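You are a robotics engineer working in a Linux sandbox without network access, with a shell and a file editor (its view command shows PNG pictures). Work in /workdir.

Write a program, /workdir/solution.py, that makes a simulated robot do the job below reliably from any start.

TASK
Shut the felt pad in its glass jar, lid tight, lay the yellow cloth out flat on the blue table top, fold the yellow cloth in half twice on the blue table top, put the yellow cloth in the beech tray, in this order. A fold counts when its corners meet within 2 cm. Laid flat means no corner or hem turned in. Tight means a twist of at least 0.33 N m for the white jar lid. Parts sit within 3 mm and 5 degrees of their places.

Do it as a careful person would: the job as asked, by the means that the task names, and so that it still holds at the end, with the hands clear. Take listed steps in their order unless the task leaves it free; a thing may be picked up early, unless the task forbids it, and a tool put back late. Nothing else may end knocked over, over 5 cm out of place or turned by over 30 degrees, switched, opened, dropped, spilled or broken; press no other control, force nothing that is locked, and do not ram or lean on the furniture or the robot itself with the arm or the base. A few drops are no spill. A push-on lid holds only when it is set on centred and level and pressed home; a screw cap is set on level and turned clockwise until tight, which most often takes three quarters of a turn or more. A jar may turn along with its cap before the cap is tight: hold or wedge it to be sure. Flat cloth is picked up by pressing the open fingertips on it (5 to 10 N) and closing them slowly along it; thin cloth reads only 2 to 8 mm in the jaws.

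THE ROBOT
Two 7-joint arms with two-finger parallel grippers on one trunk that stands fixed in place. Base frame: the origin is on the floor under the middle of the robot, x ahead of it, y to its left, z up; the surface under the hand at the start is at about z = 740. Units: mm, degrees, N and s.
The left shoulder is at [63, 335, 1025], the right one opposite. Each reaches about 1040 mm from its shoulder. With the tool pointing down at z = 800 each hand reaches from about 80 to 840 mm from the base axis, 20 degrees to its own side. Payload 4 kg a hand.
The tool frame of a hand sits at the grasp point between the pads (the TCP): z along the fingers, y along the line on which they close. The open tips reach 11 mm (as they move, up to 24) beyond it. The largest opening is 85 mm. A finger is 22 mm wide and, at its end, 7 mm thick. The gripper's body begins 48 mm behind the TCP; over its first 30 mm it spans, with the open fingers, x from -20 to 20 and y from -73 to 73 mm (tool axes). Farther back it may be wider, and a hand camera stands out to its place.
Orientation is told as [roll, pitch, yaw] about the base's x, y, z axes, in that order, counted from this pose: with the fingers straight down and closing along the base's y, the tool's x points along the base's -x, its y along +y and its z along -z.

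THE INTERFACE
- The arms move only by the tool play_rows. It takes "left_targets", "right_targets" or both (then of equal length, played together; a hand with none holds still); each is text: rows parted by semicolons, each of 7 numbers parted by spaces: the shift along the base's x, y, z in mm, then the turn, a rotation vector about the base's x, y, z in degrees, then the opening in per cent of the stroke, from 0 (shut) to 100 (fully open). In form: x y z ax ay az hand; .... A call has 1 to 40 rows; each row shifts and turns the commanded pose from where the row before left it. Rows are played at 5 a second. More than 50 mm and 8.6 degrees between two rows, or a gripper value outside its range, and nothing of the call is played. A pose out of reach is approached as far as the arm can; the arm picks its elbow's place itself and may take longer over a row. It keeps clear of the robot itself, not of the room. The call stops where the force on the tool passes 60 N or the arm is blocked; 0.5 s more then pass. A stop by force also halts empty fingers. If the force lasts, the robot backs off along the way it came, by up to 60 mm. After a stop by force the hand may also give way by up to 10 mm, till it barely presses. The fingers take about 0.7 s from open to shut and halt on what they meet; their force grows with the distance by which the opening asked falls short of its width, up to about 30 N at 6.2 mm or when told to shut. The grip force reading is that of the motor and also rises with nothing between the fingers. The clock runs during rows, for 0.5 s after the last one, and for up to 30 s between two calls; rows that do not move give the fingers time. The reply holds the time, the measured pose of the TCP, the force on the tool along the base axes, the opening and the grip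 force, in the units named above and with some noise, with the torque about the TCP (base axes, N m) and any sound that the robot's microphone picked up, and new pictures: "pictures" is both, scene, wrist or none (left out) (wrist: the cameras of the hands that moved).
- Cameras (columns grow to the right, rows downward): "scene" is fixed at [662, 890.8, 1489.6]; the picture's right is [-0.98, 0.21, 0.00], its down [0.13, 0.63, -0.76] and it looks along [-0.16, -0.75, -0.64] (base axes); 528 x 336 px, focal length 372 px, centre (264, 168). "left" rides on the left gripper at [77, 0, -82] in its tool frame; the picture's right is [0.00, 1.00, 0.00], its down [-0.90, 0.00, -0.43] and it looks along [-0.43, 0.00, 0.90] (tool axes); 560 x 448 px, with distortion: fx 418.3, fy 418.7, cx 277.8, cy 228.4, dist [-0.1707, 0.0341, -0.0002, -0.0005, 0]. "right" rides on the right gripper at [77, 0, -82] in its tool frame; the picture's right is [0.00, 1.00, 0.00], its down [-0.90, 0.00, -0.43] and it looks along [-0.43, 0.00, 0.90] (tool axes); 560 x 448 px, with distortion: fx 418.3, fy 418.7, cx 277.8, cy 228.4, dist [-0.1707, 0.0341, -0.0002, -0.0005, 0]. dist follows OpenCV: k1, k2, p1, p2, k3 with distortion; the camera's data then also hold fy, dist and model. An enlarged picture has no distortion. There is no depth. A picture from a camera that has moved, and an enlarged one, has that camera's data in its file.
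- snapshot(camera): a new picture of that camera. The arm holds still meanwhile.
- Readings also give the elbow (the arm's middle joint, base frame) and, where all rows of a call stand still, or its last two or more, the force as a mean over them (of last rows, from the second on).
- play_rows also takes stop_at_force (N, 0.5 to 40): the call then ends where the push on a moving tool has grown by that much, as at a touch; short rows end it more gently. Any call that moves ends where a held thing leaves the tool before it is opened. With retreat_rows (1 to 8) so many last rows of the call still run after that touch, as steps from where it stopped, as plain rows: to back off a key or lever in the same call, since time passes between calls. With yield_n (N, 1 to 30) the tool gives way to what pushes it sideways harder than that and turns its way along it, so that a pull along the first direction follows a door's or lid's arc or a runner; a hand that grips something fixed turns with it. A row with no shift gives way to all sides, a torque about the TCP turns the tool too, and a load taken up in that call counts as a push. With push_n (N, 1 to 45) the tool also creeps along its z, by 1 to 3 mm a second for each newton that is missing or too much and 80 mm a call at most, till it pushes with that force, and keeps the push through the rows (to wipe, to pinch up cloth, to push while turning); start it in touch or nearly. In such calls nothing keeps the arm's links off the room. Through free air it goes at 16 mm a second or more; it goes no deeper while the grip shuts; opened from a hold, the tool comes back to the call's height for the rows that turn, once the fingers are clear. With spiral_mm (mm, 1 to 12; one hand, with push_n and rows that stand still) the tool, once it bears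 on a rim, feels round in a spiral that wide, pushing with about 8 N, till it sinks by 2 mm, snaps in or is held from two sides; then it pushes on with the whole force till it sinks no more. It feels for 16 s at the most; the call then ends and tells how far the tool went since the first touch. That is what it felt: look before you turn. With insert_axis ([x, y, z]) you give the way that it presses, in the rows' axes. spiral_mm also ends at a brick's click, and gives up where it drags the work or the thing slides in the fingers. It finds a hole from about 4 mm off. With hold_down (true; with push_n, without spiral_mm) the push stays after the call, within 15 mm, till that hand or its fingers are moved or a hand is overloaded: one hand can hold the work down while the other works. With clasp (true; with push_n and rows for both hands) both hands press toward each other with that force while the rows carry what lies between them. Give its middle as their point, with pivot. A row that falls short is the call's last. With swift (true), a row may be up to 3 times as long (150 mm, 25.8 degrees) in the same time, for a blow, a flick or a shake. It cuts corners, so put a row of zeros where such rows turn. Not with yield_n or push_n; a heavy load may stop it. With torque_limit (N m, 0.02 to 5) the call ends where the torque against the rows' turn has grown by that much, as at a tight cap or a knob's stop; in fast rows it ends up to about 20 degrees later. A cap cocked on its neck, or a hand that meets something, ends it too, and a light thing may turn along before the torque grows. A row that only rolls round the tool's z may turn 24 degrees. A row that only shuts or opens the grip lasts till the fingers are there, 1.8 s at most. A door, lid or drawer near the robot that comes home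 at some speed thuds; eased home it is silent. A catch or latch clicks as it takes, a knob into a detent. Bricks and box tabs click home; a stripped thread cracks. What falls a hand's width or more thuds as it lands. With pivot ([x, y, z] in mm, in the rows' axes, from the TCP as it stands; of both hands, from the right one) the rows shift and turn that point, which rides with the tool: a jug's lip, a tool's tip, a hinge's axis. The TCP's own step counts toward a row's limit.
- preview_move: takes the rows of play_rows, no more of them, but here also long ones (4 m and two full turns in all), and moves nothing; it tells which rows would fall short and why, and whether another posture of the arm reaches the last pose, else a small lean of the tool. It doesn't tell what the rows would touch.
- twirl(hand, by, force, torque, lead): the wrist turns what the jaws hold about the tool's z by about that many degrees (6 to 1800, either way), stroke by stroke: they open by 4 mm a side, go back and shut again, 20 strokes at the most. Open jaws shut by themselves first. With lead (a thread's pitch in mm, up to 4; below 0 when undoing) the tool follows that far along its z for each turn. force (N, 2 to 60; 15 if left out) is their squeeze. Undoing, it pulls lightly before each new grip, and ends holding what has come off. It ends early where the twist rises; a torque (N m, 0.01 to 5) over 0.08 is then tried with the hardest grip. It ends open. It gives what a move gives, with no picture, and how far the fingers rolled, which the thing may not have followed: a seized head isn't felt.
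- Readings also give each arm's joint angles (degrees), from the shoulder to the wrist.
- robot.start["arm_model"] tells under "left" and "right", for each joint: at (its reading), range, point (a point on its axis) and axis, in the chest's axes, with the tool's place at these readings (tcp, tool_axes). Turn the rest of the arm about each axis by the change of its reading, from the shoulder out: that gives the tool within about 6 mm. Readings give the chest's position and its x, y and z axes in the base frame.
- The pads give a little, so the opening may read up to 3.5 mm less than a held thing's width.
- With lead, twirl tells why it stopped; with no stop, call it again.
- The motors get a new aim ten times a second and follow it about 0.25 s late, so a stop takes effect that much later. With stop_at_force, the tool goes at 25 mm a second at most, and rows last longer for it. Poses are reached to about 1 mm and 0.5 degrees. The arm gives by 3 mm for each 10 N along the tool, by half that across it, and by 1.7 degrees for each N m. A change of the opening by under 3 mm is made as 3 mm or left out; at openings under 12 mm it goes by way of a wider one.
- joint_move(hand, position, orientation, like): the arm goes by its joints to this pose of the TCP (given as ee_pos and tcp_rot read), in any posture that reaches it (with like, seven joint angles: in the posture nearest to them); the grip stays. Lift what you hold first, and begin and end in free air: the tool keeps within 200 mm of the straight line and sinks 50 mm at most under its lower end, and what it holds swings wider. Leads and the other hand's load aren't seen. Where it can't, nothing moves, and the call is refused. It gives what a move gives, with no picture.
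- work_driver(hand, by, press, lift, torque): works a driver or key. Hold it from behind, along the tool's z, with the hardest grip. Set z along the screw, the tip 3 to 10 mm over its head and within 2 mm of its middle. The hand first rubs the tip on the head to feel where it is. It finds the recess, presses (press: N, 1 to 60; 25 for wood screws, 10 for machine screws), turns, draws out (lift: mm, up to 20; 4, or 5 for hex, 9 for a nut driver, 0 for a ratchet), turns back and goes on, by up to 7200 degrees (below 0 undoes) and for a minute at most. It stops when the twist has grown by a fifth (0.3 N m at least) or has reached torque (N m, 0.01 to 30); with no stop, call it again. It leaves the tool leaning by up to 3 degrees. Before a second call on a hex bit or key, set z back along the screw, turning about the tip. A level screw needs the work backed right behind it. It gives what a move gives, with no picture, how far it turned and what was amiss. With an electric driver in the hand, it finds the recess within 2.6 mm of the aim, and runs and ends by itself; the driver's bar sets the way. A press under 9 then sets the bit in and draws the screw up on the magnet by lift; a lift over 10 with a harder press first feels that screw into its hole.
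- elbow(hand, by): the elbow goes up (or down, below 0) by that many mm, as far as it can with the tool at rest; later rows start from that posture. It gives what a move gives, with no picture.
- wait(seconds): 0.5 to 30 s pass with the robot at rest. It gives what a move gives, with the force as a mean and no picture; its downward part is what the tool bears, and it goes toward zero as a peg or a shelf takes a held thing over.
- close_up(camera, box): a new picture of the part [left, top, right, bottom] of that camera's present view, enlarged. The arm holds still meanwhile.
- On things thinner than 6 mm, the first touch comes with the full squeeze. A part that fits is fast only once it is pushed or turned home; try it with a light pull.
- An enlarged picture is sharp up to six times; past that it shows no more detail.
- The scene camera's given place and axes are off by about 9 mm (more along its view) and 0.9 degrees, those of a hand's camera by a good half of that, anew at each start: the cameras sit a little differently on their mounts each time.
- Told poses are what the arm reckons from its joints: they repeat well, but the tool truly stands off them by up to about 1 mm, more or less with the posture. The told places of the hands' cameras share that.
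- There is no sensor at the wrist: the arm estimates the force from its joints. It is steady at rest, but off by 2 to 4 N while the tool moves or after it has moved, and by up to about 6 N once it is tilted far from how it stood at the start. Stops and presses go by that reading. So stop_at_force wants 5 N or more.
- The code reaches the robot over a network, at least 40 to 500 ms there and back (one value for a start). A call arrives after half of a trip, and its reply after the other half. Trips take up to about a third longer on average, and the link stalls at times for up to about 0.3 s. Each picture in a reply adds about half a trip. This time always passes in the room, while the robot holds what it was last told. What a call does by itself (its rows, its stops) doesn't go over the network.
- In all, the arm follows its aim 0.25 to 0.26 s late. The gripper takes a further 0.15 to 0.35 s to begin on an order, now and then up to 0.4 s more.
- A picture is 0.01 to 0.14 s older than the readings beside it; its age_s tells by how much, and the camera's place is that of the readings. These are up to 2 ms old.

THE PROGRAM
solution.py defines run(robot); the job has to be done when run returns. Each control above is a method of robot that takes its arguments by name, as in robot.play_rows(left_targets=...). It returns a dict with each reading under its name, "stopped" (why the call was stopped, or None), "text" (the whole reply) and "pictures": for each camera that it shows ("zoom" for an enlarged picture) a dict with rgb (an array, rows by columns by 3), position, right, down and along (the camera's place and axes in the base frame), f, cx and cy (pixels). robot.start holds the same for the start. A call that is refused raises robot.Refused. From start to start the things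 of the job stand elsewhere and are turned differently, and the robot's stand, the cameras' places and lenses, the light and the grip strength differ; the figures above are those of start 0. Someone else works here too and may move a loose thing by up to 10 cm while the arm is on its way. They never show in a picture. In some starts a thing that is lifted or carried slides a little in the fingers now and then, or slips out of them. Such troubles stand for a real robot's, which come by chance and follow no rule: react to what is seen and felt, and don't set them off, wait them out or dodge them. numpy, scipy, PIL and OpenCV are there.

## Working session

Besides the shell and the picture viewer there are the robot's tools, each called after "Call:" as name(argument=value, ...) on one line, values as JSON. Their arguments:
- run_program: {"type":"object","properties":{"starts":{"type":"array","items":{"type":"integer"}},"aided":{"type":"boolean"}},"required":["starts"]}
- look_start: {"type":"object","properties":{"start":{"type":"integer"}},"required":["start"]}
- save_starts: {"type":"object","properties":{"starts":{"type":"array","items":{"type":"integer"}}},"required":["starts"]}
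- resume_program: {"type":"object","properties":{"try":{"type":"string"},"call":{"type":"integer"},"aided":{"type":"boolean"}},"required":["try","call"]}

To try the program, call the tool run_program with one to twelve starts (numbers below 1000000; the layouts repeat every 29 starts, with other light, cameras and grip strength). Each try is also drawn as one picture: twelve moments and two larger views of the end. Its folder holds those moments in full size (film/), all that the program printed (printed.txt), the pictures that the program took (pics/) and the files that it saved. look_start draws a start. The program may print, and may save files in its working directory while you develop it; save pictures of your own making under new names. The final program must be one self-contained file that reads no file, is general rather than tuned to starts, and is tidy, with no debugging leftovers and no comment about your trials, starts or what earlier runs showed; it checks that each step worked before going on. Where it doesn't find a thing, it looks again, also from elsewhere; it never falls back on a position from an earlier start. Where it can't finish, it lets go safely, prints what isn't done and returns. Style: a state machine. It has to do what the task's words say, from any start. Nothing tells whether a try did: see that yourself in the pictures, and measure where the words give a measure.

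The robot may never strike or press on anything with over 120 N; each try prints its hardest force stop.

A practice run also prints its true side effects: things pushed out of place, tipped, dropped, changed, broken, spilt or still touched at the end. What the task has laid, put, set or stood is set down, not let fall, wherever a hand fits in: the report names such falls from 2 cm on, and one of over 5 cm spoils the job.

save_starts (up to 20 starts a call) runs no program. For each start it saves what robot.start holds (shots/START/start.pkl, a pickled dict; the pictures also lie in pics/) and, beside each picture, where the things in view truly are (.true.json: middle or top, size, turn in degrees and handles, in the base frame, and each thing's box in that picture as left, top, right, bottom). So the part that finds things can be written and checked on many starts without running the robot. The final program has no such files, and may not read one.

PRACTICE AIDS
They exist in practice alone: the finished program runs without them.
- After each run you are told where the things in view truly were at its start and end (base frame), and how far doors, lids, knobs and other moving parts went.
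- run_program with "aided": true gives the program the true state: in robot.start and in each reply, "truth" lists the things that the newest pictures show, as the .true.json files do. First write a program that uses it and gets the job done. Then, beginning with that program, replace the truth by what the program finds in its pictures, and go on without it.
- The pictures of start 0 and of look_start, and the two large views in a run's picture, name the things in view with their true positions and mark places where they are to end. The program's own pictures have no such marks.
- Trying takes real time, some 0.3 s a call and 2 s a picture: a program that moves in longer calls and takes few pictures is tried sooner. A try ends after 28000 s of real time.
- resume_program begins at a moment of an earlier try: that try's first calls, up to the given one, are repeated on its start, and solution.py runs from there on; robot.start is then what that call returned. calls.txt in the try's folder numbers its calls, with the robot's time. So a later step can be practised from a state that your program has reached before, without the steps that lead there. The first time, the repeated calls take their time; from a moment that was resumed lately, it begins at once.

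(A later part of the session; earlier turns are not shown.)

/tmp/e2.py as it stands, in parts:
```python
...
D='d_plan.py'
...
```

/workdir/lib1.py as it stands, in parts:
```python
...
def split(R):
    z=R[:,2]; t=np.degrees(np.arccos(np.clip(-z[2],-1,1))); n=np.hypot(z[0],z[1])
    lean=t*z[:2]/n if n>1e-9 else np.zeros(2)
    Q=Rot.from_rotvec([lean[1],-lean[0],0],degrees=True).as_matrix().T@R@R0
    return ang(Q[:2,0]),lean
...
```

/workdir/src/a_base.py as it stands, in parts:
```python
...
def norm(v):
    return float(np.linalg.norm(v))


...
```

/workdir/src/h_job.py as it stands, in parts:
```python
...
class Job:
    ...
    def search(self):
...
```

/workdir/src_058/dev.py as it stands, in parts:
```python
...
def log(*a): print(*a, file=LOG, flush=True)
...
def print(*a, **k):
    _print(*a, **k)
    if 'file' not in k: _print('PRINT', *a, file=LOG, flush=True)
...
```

```bash
cd /workdir; python tools/sum.py 062
```

```text
062 87 <search 16> <pad 66> <lid 92> <tighte 137> <park 202> <flatte 221> 0.26 [133S t57 w90] >191 0.48 [282 t116 w90] 0.63 [325S t82 w0] >333x 1.00F [FOLD 351 t-1 w90] <second 424> 0.51(est 6 true 1,3) [FOLD 149 t-0 w0] <stow 484> 0.26(est 18 true max 24) [STOW right 23] <check 520> 0.27(est 24 true max 45) !The job is done.!
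062 88 <search 16> <pad 70> <lid 97> <tighte 164> <park 229> <flatte 229> 0.26 [113S t1 w90] >195 0.78 [335S t91 w90] >345 0.94 [347S t93 w0] >349x 1.00F [FOLD 324 t4 w90] <second 461> 0.50(est 8 true 3,6) [FOLD 160 t-0 w0] <stow 526> 0.26(est 11 true max 21) [STOW right 0] <check 567> 0.27(est 24 true max 40) !The job is done.!
062 92 <search 16> <pad 85> <lid 110> <tighte 179> <park 259> <flatte 276> 0.19 [115S t28 w90] >159 0.40 [174 t120 w90] 0.65 [303S t94 w0] >337x 0.98 SW3 1.00F [FOLD 347 t-1 w90] <second 539> 0.50(est 6 true 3,5) [FOLD 150 t22 w22] <stow 608> 0.26(est 10 true max 62) [STOW right -42] <check 654> 0.27(est 16 true max 41) !The job is done.!
062 95 <search 16> <pad 66> <lid 91> <tighte 140> <park 206> <flatte 226> 0.22 [146S t-112 w90] >227 0.36 [272S t2 w90] >338 0.52 [344S t85 w0] >357x 0.99F [FOLD 328 t-2 w90] <second 430> 0.51(est 5 true 4,5) [FOLD 158 t44 w45] <stow 488> 0.25(est 2 true max 13) [STOW right -23] <check 526> 0.26(est 18 true max 11) !The job is done.!
062 97 <search 15> <pad 82> <lid 109> <tighte 172> <park 252> <flatte 271> 0.26 [202S t-59 w-180] >366 0.45 [196S t43 w0] >202 0.43 [168 t4 w0] 0.63 [243S t-85 w-180] >268 0.67xxxxxxxxxxxxxxxxxxxxxxxxxxxxxxxxxxxxxxx [137 t-73 w-180] LOSTxxxx 0.36 [138S t27 w0] >258 0.63 [261 t-6 w0] 0.65 [0 t76 w0] 0.49 [258 t-59 w0] 0.46 [329S t-0 w-180] >360 0.45xxxxxxxxxxx [326S t-7 w0] !flatten: the cloth can't be laid at this span! 0.25x [0 t-59 w0] 0.37xxxxxxxxxxxxxxxxxxxxxxxxxxxxxxxxxxxxxxxxxxxxxxxxxxxx [255S t-90 w0] >278 0.79xxxxxxxxx [263 t-1 w0] 0.74xxxxxxxxxxxxxxxxxxxxxxxxxxxxxxxxxxxxxxxxxxxxxxxxxx [322S t3 w0] !flatten: stopped in row 22 (left hand): the arm was blocked !
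062 98 <search 15> <pad 65> <lid 90> <tighte 153> <park 219> <flatte 239> 0.21 [183S t-59 w-180] >295 0.50xx [344S t-22 w0] >362 0.99F [FOLD 351 t-86 w90] <second 411> 0.49(est 11 true 15,17) [FOLD 141 t4 w0] <stow 470> 0.25(est 15 true max 35) [STOW right 14] <check 512> 0.27(est 26 true max 36) !The job is done.!
062 101 <search 16> <pad 74> <lid 102> <tighte 172> <park 239> <flatte 262> 0.26 [158S t36 w-90] >329 0.38 [283 t39 w90] 0.56 [287S t-109 w90] >280 0.80 [274 t-1 w-90] 0.85 [290S t7 w90] >298 0.98 SW2 1.00F [FOLD 351 t-6 w90] <second 656> 0.51(est 6 true 5,9) [FOLD 148 t-0 w0] <stow 730> 0.27(est 28 true max 56) [STOW right 6] <check 780> 0.28(est 33 true max 70) <flatte 784> 0.29 [143S t-50 w-90] >169 0.28 [149 t18 w0] !flatten: the fingers caught no cloth! 0.26 [0 t12 w0] 0.33 [238 t-3 w90] 0.33 [302 t-23 w-90] 0.42 [250 t23 w-180] 0.72 [328S t2 w90] !flatten: the fingers caught no cloth!
062 102 <search 13> <pad 83> <lid 114> <tighte 164> <park 223> <flatte 242> 0.19 [97S t6 w0] >239 0.46 [277S t55 w-180] >302 0.99 SW2 1.00 [306S t-3 w-180] >315 1.01F [FOLD 334 t92 w90] <second 572> 0.51(est 7 true 21,35) [FOLD 159 t21 w22] <stow 648> 0.26(est 7 true max 37) [STOW left -24] <check 694> 0.26(est 7 true max 36) !The job is done.!
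062 105 <search 16> <pad 64> <lid 90> !lid: the lid did not sit level on the jar! <search 146> <pad 155> <lid 155> <tighte 212> <park 275> <flatte 294> 0.28 [214S t65 w90] >343 0.54 [273 t-53 w-90] 0.59 [275 t-76 w90] 0.89 [346S t-88 w-180] >354 0.94 SW1 0.94x [284 t-0 w-90] 0.90 SW2 0.93 [288S t-3 w90] !flatten: the fingers caught no cloth! 0.94 SW1 0.97xx [353S t-92 w90] !flatten: the fingers caught no cloth! 0.94 [347S t-91 w90] >345xxxxx 0.95 SW1 0.95 [351S t-93 w-180] >351 1.01 SW1 1.02F [294S t3 w90] >302 1.01F [FOLD 332 t-1 w90] <second 1013> 0.51(est 4 true 4,16) [FOLD 159 t-0 w0] <stow 1076> 0.25(est 4 true max 18) [STOW right 27] <check 1113> 0.25(est 11 true max 14) !The job is done.!
062 109 <search 16> <pad 80> <lid 102> <tighte 154> <park 248> <flatte 269> 0.21 [168S t-33 w-180] >363 0.30 [265S t-25 w0] !flatten: the fingers caught no cloth! 0.30 [262 t-25 w0] !flatten: the fingers caught no cloth! 0.30x [265 t-26 w0] !flatten: the fingers caught no cloth! 0.30 [0 t-71 w-180] 0.34xxxxxxxxxxxx [308S t81 w-180] >373 0.46xxx [368S t-4 w-180] >374 0.50xxx [276 t46 w0] 0.48 [264S t-1 w0] >266 0.47 [0 t4 w0] 0.28 [200S t73 w0] >223 0.34 [202 t-3 w0] 0.31 [0 t-53 w-180] 0.27 [237 t98 w0] !flatten: the fingers caught no cloth! 0.28 [234 t102 w0] !flatten: the fingers caught no cloth! 0.30xxxxxxxx [116S t13 w0] >264 0.39 [271 t-3 w0]
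062 112 <search 16> <pad 65> <lid 118> <tighte 162> <park 226> <flatte 244> 0.20 [122S t41 w90] >160 0.56 [268 t13 w-90] 0.73 [295 t2 w-180] 0.91 SW1 0.94 [338S t90 w90] !flatten: the fingers caught no cloth! 0.94 SW1 0.94 [334S t91 w90] >335 1.01F [FOLD 332 t1 w90] <second 560> 0.51(est 8 true 2,7) [FOLD 160 t22 w22] <stow 630> 0.26(est 23 true max 24) [STOW right -44] <check 673> 0.27(est 28 true max 34) !The job is done.!
062 355 <search 16> <pad 73> <lid 124> !lid: the lid does not show where it was! <search 138> <pad 149> <lid 149> <tighte 219> <park 287> <flatte 307> 0.26 [128S t-134 w90] >132 0.57 [266 t-10 w-180] 0.79xxxxxxxx [323S t79 w0] >339x 0.94 SW1 0.95x [340S t90 w90] >351 1.00F [FOLD 353 t-2 w90] <second 612> 0.52(est 37 true 22,42) <flatte 618> 0.53xx [356S t0 w90] !flatten: stopped in row 2 (left hand): the force on the tool! 0.51xx [351S t0 w90] >356 0.52 [0 t90 w-180] 0.33x [297S t-13 w90] >331 0.41x [359S t-3 w90] >374 0.42x [359S t-2 w90] >374 0.49 [336S t57 w0] >346x 0.89xxxxx [348S t88 w90] >353 0.91 SW3x 0.95xxxxxx [318S t101 w90] >332
```

```bash
cd /workdir && cat > tools/f3.py <<'E'
import re,sys,glob,numpy as np
from scipy.spatial.distance import pdist
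# fold-2 and tow story in the strip's frame: offsets of the corners
for d in sorted(sum([glob.glob(f'/workdir/runs/{a}*') for a in sys.argv[1:]],[])):
    st=''; out=[]
    for l in open(d+'/log.txt'):
        if l.startswith('STATE'): st=l.split()[1]
        if st not in('second_fold','stow','check'): continue
        if 'PLAN' in l or 'STOW' in l or l.startswith('PRINT'): out.append('  '+l[:150].strip())
        elif (' now ' in l or 'LOOK' in l) and ' q [' in l:
            q=np.array(eval(re.search(r'q (\[\[.*\]\])',l)[1]),float); D=np.linalg.norm(q[:,None]-q,axis=2)
            if st=='second_fold' and 'LOOK' in l:
                a=0; b=int(np.argsort(D[0])[1]); c,e=[i for i in range(4) if i not in(a,b)]
                if q[a,2]<q[b,2]: a,b=b,a
                if min(abs(c-a)%4,4-abs(c-a)%4)!=1: c,e=e,c
                idx=[a,b,c,e]
            head=l.split(' open ')[0].strip(); head=re.sub(r'whole \w+ flat \w+ ','',head).replace('TRUE','')
            Q=q[idx]
            out.append(f"    {head[:62]:62s} W-U1 {(Q[1]-Q[0]).astype(int)} W-U2 {(Q[3]-Q[2]).astype(int)}"+(f" U2-U1 {(Q[2]-Q[0]).astype(int)} z {int(Q[0,2])} max {D.max():.0f}" if D.max()<150 else ''))
    if out: print(d.split('/')[-1]); print('\n'.join(out))
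E
python tools/f3.py 062
```

```text
062_start101
    LOOK share 0.510 sides [377. 177. 378. 176.] miss 6            W-U1 [ 3 -8 -1] W-U2 [ 1 -5 -1]
  PLAN fold True span 148->0.0 cost 142 turn -0 way 0 edge [-171    0] l[-124  -59] cl0 tilt0 r[-123 -207] cl0 tilt40
    now half l 12.9/2 r 12.4/4                                     W-U1 [ 1 -8 -1] W-U2 [ 0 -4 -1]
    now shut l 4.4/23 r 12.4/3                                     W-U1 [ 1 -8 -1] W-U2 [ 0 -4 -1]
    now half l 4.4/23 r 14.5/4                                     W-U1 [ -2 -16  -1] W-U2 [ 10  -5 -14]
    now shut l 4.4/23 r 4.4/36                                     W-U1 [  0 -15  -1] W-U2 [  6  -1 -12]
    now hung l 4.4/23 r 4.4/37                                     W-U1 [ 10   6 -21] W-U2 [ 14 -10  -2] U2-U1 [-33  -6  23] z 797 max 63
    now landed l 4.4/23 r 4.8/37                                   W-U1 [17 22 -3] W-U2 [6 5 0] U2-U1 [-28 -21  -3] z 744 max 62
    LOOK share 0.274 sides [187. 176. 204. 174.] miss 28           W-U1 [17 22 -3] W-U2 [ 5  3 -1] U2-U1 [-25 -15  -2] z 744 max 56
  STOW 8 (['right'], 11, 'turn', 6)
    now half l 84.9/0 r 11.3/2                                     W-U1 [16 21 -3] W-U2 [ 3  5 -1] U2-U1 [-24 -20  -2] z 744 max 57
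    now shut l 84.9/0 r 2.1/37                                     W-U1 [17 21 -3] W-U2 [ 2 11  0] U2-U1 [-22 -27  -3] z 744 max 62
    now opened l 84.9/0 r 34.5/1                                   W-U1 [17  2 21] W-U2 [ 7 32 -3] U2-U1 [-23 -48 -11] z 761 max 72
    LOOK share 0.284 sides [193. 198. 203. 177.] miss 33           W-U1 [17  2 20] W-U2 [ 7 32 -3] U2-U1 [-23 -47 -11] z 761 max 70
062_start102
    LOOK share 0.510 sides [362. 188. 359. 186.] miss 7            W-U1 [-19  -9   0] W-U2 [-35  -2   0]
  PLAN fold True span 159->0.0 cost 194 turn 21 way 22 edge [-194  -69] l[-90 -31] cl2 tilt0 r[ -85 -189] cl2 tilt40
    now half l 13.0/2 r 13.7/2                                     W-U1 [-17  -5   0] W-U2 [-34  -4   0]
    now shut l 3.2/17 r 13.3/1                                     W-U1 [-17  -5   0] W-U2 [-34  -4   0]
    now half l 3.2/17 r 13.3/3                                     W-U1 [-18   1   0] W-U2 [-34 -10   0]
    now shut l 3.2/18 r 4.0/37                                     W-U1 [-16  -1   0] W-U2 [-37  -6   0]
    now hung l 3.2/18 r 4.0/37                                     W-U1 [-5 -6  8] W-U2 [-16 -12 -24] U2-U1 [11 19  8] z 812 max 31
    now landed l 2.9/37 r 4.3/37                                   W-U1 [ 2 -9  0] W-U2 [-37  -3  -3] U2-U1 [20 13 -1] z 745 max 37
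    LOOK share 0.261 sides [188. 181. 192. 183.] miss 7            W-U1 [  3 -10   0] W-U2 [-37  -2  -3] U2-U1 [21 13  0] z 744 max 37
  STOW 8 (['left'], 12, 'turn', -24)
    now half l 14.0/1 r 85.3/0                                     W-U1 [  3 -10   0] W-U2 [-34  -4  -3] U2-U1 [21 13  0] z 744 max 34
    now shut l 4.3/37 r 85.3/0                                     W-U1 [  2 -10   0] W-U2 [-34  -4  -3] U2-U1 [21 13  0] z 744 max 34
    now opened l 34.6/1 r 85.3/0                                   W-U1 [-3 -3 -2] W-U2 [-35   6  -2] U2-U1 [25 -2  1] z 749 max 36
    LOOK share 0.261 sides [189. 183. 191. 180.] miss 7            W-U1 [-3 -3 -2] W-U2 [-35   6  -2] U2-U1 [25 -2  1] z 749 max 36
  PRINT The job is done.
062_start105
    LOOK share 0.509 sides [356. 188. 358. 186.] miss 4            W-U1 [-1 -1 -4] W-U2 [  4 -11 -11]
  PLAN fold True span 159->0.0 cost 163 turn -0 way 0 edge [-253 -118] l[-164  -42] cl0 tilt0 r[-164 -201] cl0 tilt40
    now half l 12.5/3 r 12.7/31                                    W-U1 [-1  0 -4] W-U2 [  2 -12 -12]
    now shut l 3.2/38 r 14.8/4                                     W-U1 [ 0  1 -4] W-U2 [  2 -11 -11]
    now half l 3.2/37 r 14.0/3                                     W-U1 [-2 -5 -2] W-U2 [ -2  -7 -11]
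    now shut l 3.2/38 r 4.8/37                                     W-U1 [-3 -4 -3] W-U2 [ -1  -7 -11]
    now hung l 3.2/38 r 4.1/38                                     W-U1 [ 8  1 -8] W-U2 [ -2  14 -13] U2-U1 [  9 -43   2] z 788 max 45
    now landed l 3.6/38 r 4.3/37                                   W-U1 [ 5  7 -7] W-U2 [2 8 0] U2-U1 [ -4 -11  -7] z 748 max 20
    LOOK share 0.248 sides [188. 176. 183. 179.] miss 4            W-U1 [ 5  6 -5] W-U2 [2 8 0] U2-U1 [ -4 -10  -5] z 746 max 18
  STOW 12 (['right'], 14, 'turn', 27)
    now half l 85.3/0 r 15.3/6                                     W-U1 [ 5  6 -7] W-U2 [2 8 0] U2-U1 [-3 -4 -8] z 749 max 13
    now shut l 85.3/0 r 8.0/22                                     W-U1 [ 4  6 -6] W-U2 [3 8 1] U2-U1 [-4 -2 -8] z 749 max 11
    now opened l 85.3/0 r 34.4/1                                   W-U1 [-1  5 -7] W-U2 [-4 11  1] U2-U1 [ -4  -3 -10] z 757 max 14
    LOOK share 0.254 sides [181. 178. 191. 184.] miss 11           W-U1 [-1  5 -7] W-U2 [-4 11  1] U2-U1 [ -4  -3 -10] z 757 max 14
  PRINT The job is done.
062_start112
    LOOK share 0.507 sides [354. 186. 356. 189.] miss 8            W-U1 [-3  6  0] W-U2 [0 1 2]
  PLAN fold True span 160->0.0 cost 180 turn 22 way 22 edge [-204    0] l[-164   15] cl0 tilt0 r[-163 -144] cl0 tilt40
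    now half l 12.5/3 r 14.4/6                                     W-U1 [-3  7  0] W-U2 [0 1 2]
    now shut l 2.7/43 r 14.4/5                                     W-U1 [-3  7  0] W-U2 [0 1 2]
    now half l 2.7/43 r 14.8/4                                     W-U1 [-1  8  0] W-U2 [-1  1  2]
    now shut l 2.7/43 r 4.6/43                                     W-U1 [-3 16  0] W-U2 [-1  1  2]
    now hung l 2.7/43 r 4.6/43                                     W-U1 [-6 -1 21] W-U2 [3 7 4] U2-U1 [-9 -1 20] z 792 max 25
    now landed l 2.7/42 r 4.6/42                                   W-U1 [  0 -24   1] W-U2 [-2 -4  0] U2-U1 [ -4 -19   3] z 741 max 24
    LOOK share 0.262 sides [187. 180. 192. 189.] miss 23           W-U1 [ -1 -24   1] W-U2 [-2 -4  1] U2-U1 [ -5 -19   3] z 741 max 24
  STOW 12 (['right'], 12, 'turn', -44)
    now half l 85.1/0 r 14.8/6                                     W-U1 [  0 -24   1] W-U2 [-1 -4  1] U2-U1 [ -3 -20   3] z 741 max 25
    now shut l 85.1/0 r 9.9/36                                     W-U1 [  0 -24   1] W-U2 [-2 -4  1] U2-U1 [ -3 -20   3] z 741 max 25
    now opened l 85.1/0 r 33.8/0                                   W-U1 [-18 -13   0] W-U2 [-5 -1  0] U2-U1 [-25 -15   0] z 749 max 34
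    LOOK share 0.265 sides [192. 194. 180. 181.] miss 28           W-U1 [-18 -13   0] W-U2 [-5 -1  0] U2-U1 [-25 -15   0] z 749 max 34
  PRINT The job is done.
062_start355
    LOOK share 0.524 sides [376. 178. 376. 192.] miss 37           W-U1 [-35  23   0] W-U2 [ 5 21 -1]
062_start87
    LOOK share 0.506 sides [375. 178. 374. 177.] miss 6            W-U1 [ 1  0 -1] W-U2 [ 0 -2 -2]
  PLAN fold True span 149->0.0 cost 130 turn -0 way 0 edge [-201 -120] l[-90   8] cl0 tilt0 r[ -89 -141] cl0 tilt40
    now half l 13.2/3 r 16.1/7                                     W-U1 [ 7 16 -2] W-U2 [-1 -2 -2]
    now shut l 3.5/26 r 16.1/8                                     W-U1 [ 8 16 -2] W-U2 [-1 -2 -2]
    now half l 3.5/26 r 18.7/4                                     W-U1 [ 6 18 -2] W-U2 [-1 -2 -2]
    now shut l 3.5/26 r 4.4/26                                     W-U1 [ 7 23  0] W-U2 [-1 -3 -2]
    now hung l 3.5/26 r 4.4/26                                     W-U1 [ 16 -16 -30] W-U2 [-1  3 -6] U2-U1 [ 18 -27 -21] z 823 max 40
    now landed l 3.5/26 r 4.8/26                                   W-U1 [13 20 -3] W-U2 [ 4 12  0] U2-U1 [ 8  3 -5] z 746 max 24
    LOOK share 0.262 sides [191. 182. 196. 176.] miss 18           W-U1 [12 20 -3] W-U2 [ 4 12  0] U2-U1 [ 8  2 -5] z 746 max 24
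  STOW 12 (['right'], 13, 'turn', 23)
    now half l 85.1/0 r 13.2/3                                     W-U1 [13 20 -3] W-U2 [ 4 12  0] U2-U1 [ 8  3 -5] z 746 max 24
    now shut l 85.1/0 r 2.0/26                                     W-U1 [ 7 30 -5] W-U2 [ 5 12  1] U2-U1 [ 2 12 -7] z 748 max 31
    now opened l 85.1/0 r 34.8/1                                   W-U1 [ 3 31 32] W-U2 [ 5  3 15] U2-U1 [-4 26 11] z 752 max 45
    LOOK share 0.266 sides [192. 180. 201. 175.] miss 24           W-U1 [ 3 31 32] W-U2 [ 5  3 15] U2-U1 [-4 26 11] z 752 max 45
  PRINT The job is done.
062_start88
    LOOK share 0.502 sides [351. 189. 353. 188.] miss 8            W-U1 [ 3  1 -1] W-U2 [ 3  3 -4]
  PLAN fold True span 160->0.0 cost 95 turn -0 way 0 edge [-167  -58] l[ -70 -144] cl0 tilt40 r[-72  16] cl0 tilt0
    now half l 15.6/6 r 14.4/2                                     W-U1 [ 4  1 -1] W-U2 [ 2  4 -5]
    now shut l 15.2/5 r 3.4/23                                     W-U1 [ 4  1 -1] W-U2 [ 3  4 -5]
    now half l 12.2/0 r 3.4/23                                     W-U1 [ 4 -7  0] W-U2 [ 1  0 -2]
    now shut l 4.9/23 r 3.4/23                                     W-U1 [  5 -17  -1] W-U2 [ 0  0 -2]
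    now hung l 4.9/23 r 3.0/22                                     W-U1 [ 10   4 -14] W-U2 [  2 -17  -6] U2-U1 [ 0 20  8] z 808 max 29
    now landed l 4.9/23 r 3.0/23                                   W-U1 [10 16  2] W-U2 [ 1  4 -3] U2-U1 [ 0 -3  6] z 741 max 22
    LOOK share 0.255 sides [186. 180. 188. 182.] miss 11           W-U1 [10 16  2] W-U2 [ 1  4 -3] U2-U1 [-1 -2  6] z 741 max 21
  STOW 12 (['right'], 11, 'turn', 0)
    now half l 85.1/0 r 17.9/0                                     W-U1 [11 16  2] W-U2 [ 0  4 -4] U2-U1 [ 2 -4  7] z 741 max 22
    now shut l 85.1/0 r 5.3/23                                     W-U1 [11 16  1] W-U2 [ 1  5 -5] U2-U1 [  1 -15   8] z 741 max 33
    now opened l 85.1/0 r 33.8/0                                   W-U1 [ 8 11  2] W-U2 [ 1  4 -3] U2-U1 [ -5 -27   7] z 747 max 40
    LOOK share 0.266 sides [181. 188. 195. 186.] miss 24           W-U1 [ 8 11  2] W-U2 [ 1  4 -3] U2-U1 [ -5 -27   7] z 747 max 40
  PRINT The job is done.
062_start92
    LOOK share 0.504 sides [376. 178. 372. 179.] miss 6            W-U1 [ 5  2 -1] W-U2 [ 2  0 -2]
  PLAN fold True span 150->0.0 cost 164 turn 22 way 22 edge [-195   -1] l[-89   9] cl0 tilt0 r[ -88 -141] cl0 tilt40
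    now half l 13.2/2 r 15.6/3                                     W-U1 [14 20  0] W-U2 [ 2 -3 -1]
    now shut l 3.6/22 r 15.6/4                                     W-U1 [15 20  0] W-U2 [ 2 -3 -1]
    now half l 3.6/22 r 14.4/3                                     W-U1 [14 36  0] W-U2 [ 3 -5 -3]
    now shut l 3.6/21 r 5.2/22                                     W-U1 [14 40  0] W-U2 [ 10 -19  -3]
    now hung l 3.6/22 r 5.2/22                                     W-U1 [ 18  -1 -22] W-U2 [ 17  26 -27] U2-U1 [  7 -24   2] z 820 max 41
    now landed l 4.0/22 r 5.2/22                                   W-U1 [ 6 19  0] W-U2 [ 8 60  0] U2-U1 [  1 -38  -1] z 742 max 61
    LOOK share 0.264 sides [192. 175. 191. 177.] miss 10           W-U1 [ 5 19  0] W-U2 [ 8 61  0] U2-U1 [  1 -39  -1] z 742 max 62
  STOW 16 (['right'], 13, 'turn', -42)
    now half l 85.2/0 r 11.6/1                                     W-U1 [ 6 19  0] W-U2 [ 8 60  0] U2-U1 [  1 -38  -1] z 742 max 61
    now shut l 85.2/0 r 4.4/22                                     W-U1 [ 6 19  0] W-U2 [ 8 60  0] U2-U1 [  1 -38  -1] z 742 max 61
    now opened l 85.2/0 r 34.0/0                                   W-U1 [15  6  0] W-U2 [39 11  1] U2-U1 [-18  -3  -2] z 749 max 41
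    LOOK share 0.266 sides [186. 194. 190. 173.] miss 16           W-U1 [15  6  0] W-U2 [39 11  1] U2-U1 [-18  -3  -2] z 749 max 41
  PRINT The job is done.
062_start95
    LOOK share 0.505 sides [354. 187. 355. 186.] miss 5            W-U1 [-1 -5 -2] W-U2 [ 0 -3 -2]
  PLAN fold True span 158->0.0 cost 193 turn 44 way 45 edge [-207  -78] l[-181  -48] cl1 tilt0 r[-179 -206] cl1 tilt40
    now half l 12.9/3 r 21.6/3                                     W-U1 [-2 -5 -2] W-U2 [ 1  2 -2]
    now shut l 2.1/35 r 14.0/2                                     W-U1 [-2 -5 -2] W-U2 [ 0  2 -2]
    now half l 2.1/35 r 14.0/4                                     W-U1 [-5 -2 -2] W-U2 [ 0  3 -2]
    now shut l 2.1/35 r 4.4/35                                     W-U1 [-6 -2 -2] W-U2 [ 1  3 -2]
    now hung l 2.1/34 r 4.4/35                                     W-U1 [-9  3 -6] W-U2 [-1 -3 -3] U2-U1 [-13  16  -3] z 796 max 21
    now landed l 2.1/34 r 4.8/35                                   W-U1 [-8  7  2] W-U2 [-4  1 -2] U2-U1 [-8  5  6] z 741 max 14
    LOOK share 0.253 sides [188. 178. 187. 178.] miss 2            W-U1 [-8  6  2] W-U2 [-4  0 -2] U2-U1 [-8  4  6] z 741 max 13
  STOW 12 (['right'], 12, 'turn', -23)
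    now half l 84.9/0 r 11.3/1                                     W-U1 [-8  6  2] W-U2 [-4  0 -2] U2-U1 [-8  4  6] z 741 max 13
    now shut l 84.9/0 r 3.2/35                                     W-U1 [-8  7  2] W-U2 [-5  1 -2] U2-U1 [-7  4  6] z 741 max 14
    now opened l 84.9/0 r 34.5/0                                   W-U1 [-5  7  2] W-U2 [-6  7 -2] U2-U1 [-1  0  6] z 747 max 11
    LOOK share 0.263 sides [186. 182. 188. 186.] miss 18           W-U1 [-5  7  2] W-U2 [-6  7 -2] U2-U1 [-1  0  6] z 747 max 11
  PRINT The job is done.
062_start98
    LOOK share 0.495 sides [381. 163. 377. 175.] miss 11           W-U1 [-13   7  -2] W-U2 [ 5 -6 15]
  PLAN fold True span 141->0.0 cost 134 turn 4 way 0 edge [-218 -127] l[-156 -192] cl-4 tilt40 r[-146  -51] cl-4 tilt0
    now half l 15.3/3 r 14.3/2                                     W-U1 [-16   4  -1] W-U2 [ 6 -8 16]
    now shut l 15.0/3 r 2.4/24                                     W-U1 [-16   4  -1] W-U2 [ 6 -9 16]
    now half l 15.3/3 r 2.4/24                                     W-U1 [-15   2  -1] W-U2 [  3 -13  15]
    now shut l 6.5/20 r 2.4/23                                     W-U1 [-13   4  -1] W-U2 [  3 -13  15]
    now hung l 5.1/17 r 2.4/24                                     W-U1 [ 9 11  5] W-U2 [  6 -28  -5] U2-U1 [-29   8  16] z 780 max 45
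    now landed l 5.1/17 r 2.4/24                                   W-U1 [-2  4  1] W-U2 [12 -5 -2] U2-U1 [-32   5   2] z 741 max 32
    LOOK share 0.254 sides [188. 184. 175. 184.] miss 15           W-U1 [0 4 1] W-U2 [ 8 -7 -2] U2-U1 [-34   7   2] z 741 max 35
  STOW 4 (['right'], 13, 'turn', 14)
    now half l 84.7/0 r 13.6/2                                     W-U1 [-4  2  0] W-U2 [ 8 -7 -2] U2-U1 [-33   8   2] z 741 max 34
    now shut l 84.7/0 r 3.7/24                                     W-U1 [-7  1  1] W-U2 [ 8 -7 -1] U2-U1 [-32   9   0] z 742 max 33
    now opened l 84.7/0 r 34.3/0                                   W-U1 [-13  -6  -1] W-U2 [15  7 -1] U2-U1 [-35  -5  -4] z 752 max 36
    LOOK share 0.265 sides [196. 195. 173. 188.] miss 26           W-U1 [-13  -6  -1] W-U2 [15  7 -1] U2-U1 [-35  -5  -4] z 752 max 36
  PRINT The job is done.
```

```bash
cd /workdir && for s in 87 92 95 88; do echo == $s; awk '/STATE second_fold/{p=1} /now hung/{p=0} p' runs/062_start$s/log.txt | grep -v "snapshot\|close_up\|LOOK" | sed -e 's/ h-\?[0-9]* / /g' | cut -c1-230 | tail -22; done
```

```text
== 87
[179] 433.6s 11r retire<rehearse  |l [ 415.6  500.2 1060. ] l[0 0] F[-1.2 -1.2 -0.4] Mz-0.06 gap 85.1/0
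  PLAN fold True span 149->0.0 cost 130 turn -0 way 0 edge [-201 -120] l[-90   8] cl0 tilt0 r[ -89 -141] cl0 tilt40
[182] 438.4s 19r travel<set_on  |l [604.3 103.8 831.8] l[0 0] F[-1.7  1.   0.6] Mz-0.05 gap 50.4/0 |r [449.5 102.3 833.6] l[40  0] F[ 1.4 -3.5  1.7] Mz0.22 gap 49.9/0
[183] 439.3s 2r set_on<pinch  |l [605.4 103.7 773.3] l[0 0] F[ 0.2 -1.1  0. ] Mz-0.06 gap 50.4/0 |r [450.3 103.8 775.6] l[40  0] F[ 2.2 -2.4  1.1] Mz-0.17 gap 49.9/0
[184] 441.1s 6r pinch<lay_down  |r [454.4 103.3 770.1] l[40  0] F[ 0.7 -3.1  0.3] Mz0.11 gap 78.3/0
[185] 443.5s 9r press<gather {'push_n': 8.0} |l [605.  103.4 762.3] l[0 0] F[-1.4 -0.3  8.2] Mz0.11 gap 50.4/1 |r [454.7 103.5 758.3] l[40  0] F[ 0.8 -4.3  7.2] Mz0.36 gap 79.2/2
[186] 446.1s 8r gather<pinch {'push_n': 9.0} |l [606.2 102.4 765.8] l[0 0] F[-1.1  0.  10.3] Mz-0.15 gap 13.2/3 |r [449.4 102.8 766.7] l[41  0] F[ 0.9 -4.8  9.2] Mz0.14 gap 16.1/7
   now half l 13.2/3 r 16.1/7 open 0.45 top 762.0 q [[443, 270, 741], [436, 254, 743], [431, -54, 743], [430, -56, 741]] sides [17, 308, 3, 326] diag 324,310
[188] 449.2s 6r clamp<pinch  |l [605.5 103.1 766.1] l[0 0] F[ 0.5 -0.4  2.3] Mz-0.24 gap 3.5/26
   now shut l 3.5/26 r 16.1/8 open 0.45 top 764.0 q [[443, 270, 741], [435, 254, 743], [433, -54, 743], [432, -56, 741]] sides [18, 308, 3, 326] diag 324,310
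[191] 450.4s 2r pinch<lay_down  |l [604.3 103.5 778.3] l[0 0] F[-1.4  0.3 -0.7] Mz-0.33 gap 3.5/25
[192] 452.2s 6r pinch<lay_down  |r [455.1 103.5 769.1] l[40  0] F[ 2.2 -3.3 -0.6] Mz0.16 gap 78.8/0
[193] 455.1s 9r press<gather {'push_n': 8.0} |r [455.3 106.  760. ] l[41  1] F[ 0.3 -4.3 12.5] Mz0.34 gap 70.0/3
[194] 457.8s 8r gather<pinch {'push_n': 9.0} |r [448.9 107.6 766.5] l[41  1] F[ 0.7 -0.6 12.9] Mz0.16 gap 18.7/4
   now half l 3.5/26 r 18.7/4 open 0.41 top 800.0 q [[422, 243, 741], [416, 225, 743], [412, -16, 743], [411, -18, 741]] sides [19, 241, 3, 261] diag 259,243
[196] 459.2s 4r pinch<lay_down  |l [604.2 103.8 810.2] l[0 0] F[-0.6  0.1 -0.5] Mz-0.24 gap 3.5/26
[197] 465.8s 6r clamp<pinch  |r [448.8 105.5 766.7] l[40  1] F[ 1.1 -1.2  8.2] Mz0.19 gap 6.8/3
[198] 467.7s 4r squeeze<clamp  |r [448.5 105.  766.8] l[40  1] F[ 2.  -1.8  6.9] Mz0.0 gap 4.4/26
   now shut l 3.5/26 r 4.4/26 open 0.38 top 804.0 q [[423, 233, 741], [416, 210, 741], [419, -14, 743], [418, -17, 741]] sides [24, 224, 3, 250] diag 247,227
[201] 469.9s 7r follow<lay_down  |l [571.5  -7.2 996.5] l[0 0] F[-2.   1.  -0.6] Mz0.18 gap 3.5/26 |r [416.5 -10.3 950.1] l[36  0] F[ 1.8 -2.4  0.1] Mz0.05 gap 4.4/26
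[202] 472.7s 11r follow<lay_down  |l [549.5 352.8 996.5] l[0 0] F[-1.1 -2.8  0.6] Mz-0.04 gap 3.5/26 |r [395.7 338.3 948. ] l[36 36] F[ 2.3 -3.5  2.1] Mz0.15 gap 4.4/26
[203] 474.1s wait lay_down<fold {'seconds': 0.8}
== 92
[232] 556.9s 33r travel<set_on  |l [612.9 107.8 830.3] l[0 0] F[0.4 0.4 1.4] Mz-0.02 gap 50.0/0 |r [457.2 105.5 834.7] l[40  1] F[0.9 2.2 3.2] Mz-0.12 gap 50.0/0
[233] 557.9s 2r set_on<pinch  |l [613.7 107.6 774.2] l[0 0] F[0.1 0.7 1.6] Mz-0.01 gap 50.0/0 |r [458.2 105.9 776.2] l[40  0] F[0.  0.6 4. ] Mz0.09 gap 50.0/0
[234] 559.8s 6r pinch<lay_down  |r [462.9 105.5 770.7] l[40  0] F[-0.7  2.2  3.7] Mz-0.24 gap 78.4/0
[235] 562.2s 9r press<gather {'push_n': 8.0} |l [613.5 107.2 762.7] l[0 0] F[-2.7  0.8  7.7] Mz0.06 gap 50.8/1 |r [462.9 106.2 759.5] l[40  0] F[-1.3 -0.2  6.1] Mz-0.06 gap 79.2/1
[236] 564.1s 4r press<gather {'push_n': 8.0} |l [613.5 107.2 762.7] l[0 0] F[-2.7  0.7  7.6] Mz0.07 gap 50.4/1 |r [463.4 106.5 759.1] l[40  0] F[-1.1  2.1  8.3] Mz-0.18 gap 79.2/2
[237] 566.3s 8r gather<pinch {'push_n': 9.0} |l [614.4 107.3 766.1] l[0 0] F[-1.3  1.1  9.4] Mz0.01 gap 13.2/2 |r [457.6 105.6 767.8] l[40  0] F[ 0.1 -1.2 10.5] Mz-0.15 gap 15.6/3
   now half l 13.2/2 r 15.6/3 open 0.45 top 766.0 q [[452, 273, 741], [438, 253, 741], [438, -49, 742], [440, -52, 741]] sides [24, 302, 3, 325] diag 322,305
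[239] 569.2s 6r clamp<pinch  |l [613.5 107.2 766.1] l[0 0] F[ 1.2 -0.4  3.3] Mz0.12 gap 3.6/22
   now shut l 3.6/22 r 15.6/4 open 0.45 top 767.0 q [[453, 273, 741], [438, 253, 741], [438, -49, 742], [440, -52, 741]] sides [25, 302, 3, 325] diag 322,305
[242] 570.6s 2r pinch<lay_down  |l [612.8 107.3 779.8] l[0 0] F[-0.5 -1.6  0.5] Mz-0.01 gap 3.6/21
[243] 572.5s 6r pinch<lay_down  |r [463.2 105.9 769.1] l[40  0] F[-0.8  0.4  2.8] Mz-0.07 gap 78.4/0
[244] 574.9s 9r press<gather {'push_n': 8.0} |r [463.1 106.  760.4] l[40  0] F[0.5 1.2 6. ] Mz-0.15 gap 78.4/0
[245] 576.3s 4r press<gather {'push_n': 8.0} |r [463.2 106.3 760. ] l[40  0] F[0.3 0.4 7.8] Mz-0.03 gap 78.8/1
[246] 578.5s 8r gather<pinch {'push_n': 9.0} |r [457.5 106.3 768.3] l[40  0] F[-0.6  0.8  8.7] Mz-0.09 gap 14.4/3
   now half l 3.6/22 r 14.4/3 open 0.41 top 801.0 q [[433, 247, 741], [419, 211, 741], [413, -6, 744], [416, -11, 741]] sides [38, 217, 6, 258] diag 253,222
[248] 580.3s 4r pinch<lay_down  |l [613.1 107.6 811.5] l[0 0] F[-0.3  1.7  0. ] Mz0.04 gap 3.6/22
[249] 586.9s 6r clamp<pinch  |r [456.3 105.9 769.4] l[40  0] F[-0.3  2.6  2.7] Mz-0.41 gap 6.4/4
[250] 588.8s 4r squeeze<clamp  |r [456.5 105.9 770.7] l[40  0] F[-0.7  1.9  1.7] Mz-0.23 gap 5.2/22
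   now shut l 3.6/21 r 5.2/22 open 0.38 top 806.0 q [[429, 236, 741], [415, 196, 741], [413, 6, 744], [423, -13, 741]] sides [42, 190, 21, 249] diag 230,209
[253] 591.2s 7r follow<lay_down  |l [571.3  30.6 996.4] l[0 0] F[-1.3  0.1  0. ] Mz0.09 gap 3.6/22 |r [427.7 -29.5 951.8] l[34 14] F[0.1 1.6 5. ] Mz-0.24 gap 5.2/22
[254] 594.8s 11r follow<lay_down  |l [603.3 405.  996.2] l[0 0] F[-0.8  0.4 -1.1] Mz0.04 gap 3.6/22 |r [462.2 342.6 951.7] l[28 25] F[ 1.2 -0.1  2.7] Mz0.06 gap 5.2/22
[255] 596.2s wait lay_down<fold {'seconds': 0.8}
== 95
[183] 439.5s 11r retire<rehearse  |l [ 415.3  504.1 1059. ] l[0 0] F[0.6 1.1 2. ] Mz0.16 gap 84.9/0
  PLAN fold True span 158->0.0 cost 193 turn 44 way 45 edge [-207  -78] l[-181  -48] cl1 tilt0 r[-179 -206] cl1 tilt40
[186] 444.6s 20r travel<set_on  |l [593.3 140.4 831.1] l[0 0] F[ 0.5 -0.6  1. ] Mz0.11 gap 49.9/0 |r [431.1 137.4 833.6] l[40  1] F[ 2.3  0.  -0.6] Mz0.15 gap 49.9/0
[187] 445.7s 2r set_on<pinch  |l [595.5 141.  773.5] l[0 0] F[1.7 0.9 0.2] Mz0.18 gap 49.9/0 |r [431.2 137.6 775.9] l[40  1] F[0.  2.  0.4] Mz-0.07 gap 49.9/0
[188] 447.6s 6r pinch<lay_down  |r [436.5 137.1 770.7] l[40  1] F[-0.3  0.  -0.1] Mz0.02 gap 78.4/0
[189] 450.0s 9r press<gather {'push_n': 8.0} |l [595.3 141.4 763.1] l[0 0] F[-0.8  1.   8. ] Mz0.24 gap 49.9/0 |r [436.8 138.6 759.9] l[40  1] F[-1.1 -0.4  6.8] Mz0.07 gap 79.1/2
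[190] 452.9s 8r gather<pinch {'push_n': 9.0} |l [596.2 141.4 766.4] l[0 0] F[2.6 1.4 7.5] Mz0.14 gap 12.9/3 |r [431.7 138.  767.2] l[41  1] F[ 1.5 -1.2 13.9] Mz0.0 gap 21.6/3
   now half l 12.9/3 r 21.6/3 open 0.44 top 776.0 q [[414, -7, 743], [411, 281, 744], [412, 283, 742], [412, -12, 741]] sides [288, 3, 295, 5] diag 290,293
[192] 455.3s 6r clamp<pinch  |l [594.5 141.  766.8] l[0 0] F[3.6 0.7 1.9] Mz0.07 gap 2.1/11
[193] 457.3s 4r squeeze<clamp  |l [593.7 141.1 767.5] l[0 0] F[ 2.8  0.6 -0.7] Mz0.03 gap 2.1/35
   now shut l 2.1/35 r 14.0/2 open 0.44 top 776.0 q [[414, -7, 743], [410, 281, 744], [410, 283, 742], [412, -12, 741]] sides [288, 2, 295, 5] diag 290,293
[196] 459.5s 2r pinch<lay_down  |l [594.7 141.3 781.6] l[0 0] F[ 1.   0.7 -0.5] Mz0.08 gap 2.1/35
[197] 461.8s 6r pinch<lay_down  |r [436.3 137.1 767.6] l[40  1] F[0.7 0.5 1.7] Mz0.05 gap 78.0/0
[198] 464.2s 9r press<gather {'push_n': 8.0} |r [437.2 138.1 760.4] l[40  1] F[ 1.3 -1.5  8.6] Mz0.14 gap 78.9/3
[199] 466.4s 8r gather<pinch {'push_n': 9.0} |r [431.9 137.6 768.4] l[40  1] F[-0.7 -2.1 12.1] Mz0.15 gap 14.0/4
   now half l 2.1/35 r 14.0/4 open 0.41 top 786.0 q [[404, 19, 743], [402, 261, 744], [402, 264, 742], [399, 17, 741]] sides [242, 3, 247, 5] diag 245,244
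[201] 468.1s 4r pinch<lay_down  |l [594.9 141.1 813.8] l[0 0] F[ 0.4  0.5 -1. ] Mz-0.06 gap 2.1/34
[202] 470.3s 6r clamp<pinch  |r [431.5 138.1 768.6] l[40  1] F[ 1.7 -1.9  1.9] Mz0.26 gap 4.4/35
   now shut l 2.1/35 r 4.4/35 open 0.39 top 806.0 q [[409, 23, 743], [406, 256, 744], [407, 259, 742], [403, 21, 741]] sides [233, 3, 238, 6] diag 236,235
[205] 473.4s 8r follow<lay_down  |l [594.8  94.8 986.4] l[0 0] F[0.4 1.6 0.1] Mz0.05 gap 2.1/35 |r [478.5 -21.8 939.8] l[25 26] F[ 0.6  0.8 -1.9] Mz0.04 gap 4.4/35
[206] 475.3s 6r follow<lay_down  |l [547.6 292.5 986.7] l[0 0] F[ 1.2  0.6 -1.1] Mz0.08 gap 2.1/35 |r [434.1 175.3 942.1] l[25 25] F[ 0.7 -0.9 -1.7] Mz0.31 gap 4.4/34
[207] 476.7s wait lay_down<fold {'seconds': 0.8}
== 88
[180] 471.3s 13r retire<rehearse  |r [ 416.1 -500.7 1059.6] l[0 0] F[-0.5  0.7  1. ] Mz0.07 gap 84.7/0
  PLAN fold True span 160->0.0 cost 95 turn -0 way 0 edge [-167  -58] l[ -70 -144] cl0 tilt40 r[-72  16] cl0 tilt0
[183] 476.0s 18r travel<set_on  |l [497.2 -17.9 832.5] l[40  1] F[ 1.2  3.8 -1.4] Mz-0.36 gap 50.2/0 |r [663.5 -14.8 831.8] l[0 0] F[ 0.8 -1.7 -0.4] Mz0.1 gap 50.2/0
[184] 477.1s 2r set_on<pinch  |l [497.2 -17.8 775.7] l[40  1] F[-0.1  3.1 -1. ] Mz-0.35 gap 50.2/0 |r [661.9 -15.2 773.4] l[0 0] F[-0.4  0.   1.2] Mz0.11 gap 50.2/0
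[185] 478.9s 6r pinch<lay_down  |l [501.9 -17.7 770.5] l[40  1] F[-0.9  3.  -2.5] Mz-0.22 gap 78.7/0
[186] 481.4s 9r press<gather {'push_n': 8.0} |l [502.8 -18.2 759.4] l[40  1] F[-1.3  2.4  8.4] Mz-0.35 gap 77.9/3 |r [662.7 -14.5 763.8] l[0 0] F[-0.8 -1.1  7.7] Mz0.19 gap 50.5/0
[187] 483.9s 8r gather<pinch {'push_n': 9.0} |l [497.5 -19.7 767.3] l[41  0] F[ 2.2  3.8 11.6] Mz-0.31 gap 15.6/6 |r [663.6 -13.  767.2] l[0 0] F[-1.7  0.   8.3] Mz-0.04 gap 14.4/2
   now half l 15.6/6 r 14.4/2 open 0.44 top 778.0 q [[486, -166, 741], [477, 125, 741], [475, 121, 746], [482, -167, 742]] sides [291, 6, 288, 4] diag 287,292
[189] 487.2s 6r clamp<pinch  |r [662.7 -14.8 767.1] l[0 0] F[-0.7 -0.5  3.4] Mz0.05 gap 3.4/23
   now shut l 15.2/5 r 3.4/23 open 0.44 top 778.0 q [[486, -166, 741], [477, 125, 741], [474, 121, 746], [482, -167, 742]] sides [291, 7, 288, 4] diag 287,292
[192] 488.9s 2r pinch<lay_down  |r [661.9 -14.4 779.9] l[0 0] F[-2.1 -1.   1.2] Mz-0.04 gap 3.4/23
[193] 490.8s 6r pinch<lay_down  |l [502.2 -18.  767.6] l[40  1] F[-0.8  3.6 -1. ] Mz-0.37 gap 78.7/0
[194] 493.3s 9r press<gather {'push_n': 8.0} |l [502.4 -18.8 760.2] l[40  0] F[-0.5  4.2  8. ] Mz-0.29 gap 77.9/3
[195] 496.9s 8r gather<pinch {'push_n': 9.0} |l [496.8 -20.1 768.4] l[41  0] F[ 1.   3.3 11.3] Mz-0.37 gap 12.2/0
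   now half l 12.2/0 r 3.4/23 open 0.39 top 798.0 q [[465, -131, 741], [454, 78, 741], [453, 78, 743], [461, -124, 741]] sides [209, 2, 202, 8] diag 209,202
[197] 498.7s 4r pinch<lay_down  |r [662.4 -14.4 812.4] l[0 0] F[-2.1 -0.5 -0.7] Mz0.03 gap 3.4/23
[198] 505.4s 6r clamp<pinch  |l [496.  -19.7 768.7] l[40  0] F[0.3 1.8 1.9] Mz-0.24 gap 6.8/9
[199] 508.5s 4r squeeze<clamp  |l [495.9 -18.9 768.9] l[40  0] F[1.1 2.6 0.6] Mz-0.52 gap 4.9/23
   now shut l 4.9/23 r 3.4/23 open 0.37 top 803.0 q [[469, -132, 741], [459, 76, 741], [459, 76, 743], [464, -115, 742]] sides [208, 2, 191, 17] diag 208,191
[202] 511.5s 5r follow<lay_down  |l [460.3  14.1 940. ] l[36  0] F[ 2.5  2.5 -1.9] Mz-0.44 gap 4.9/22 |r [626.4   8.8 984.3] l[ 0 12] F[-0.2 -0.7  1. ] Mz0.07 gap 3.4/23
[203] 513.9s 7r follow<lay_down  |l [500.2 256.8 940.9] l[36  1] F[ 0.9  2.7 -2. ] Mz-0.11 gap 4.9/23 |r [656.5 249.3 981.2] l[24 24] F[-1.2 -2.7  0.5] Mz0.19 gap 3.0/23
[204] 515.4s wait lay_down<fold {'seconds': 0.8}
```

```bash
cd /workdir && python - <<'E'
import cv2,glob,numpy as np
rows=[]
for s in (87,92,95,88,112):
    fs=sorted(glob.glob(f'runs/062_start{s}/my_*_f2.png'))
    ims=[cv2.imread(f) for f in fs[1:3]]
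    r=[]
    for im in ims: r+= [im[:448],im[448:]]
    rows.append(cv2.resize(np.hstack(r),None,fx=0.7,fy=0.7,interpolation=cv2.INTER_AREA))
cv2.imwrite('out/m.png',np.vstack(rows))
E
```

```text
(no output)
```

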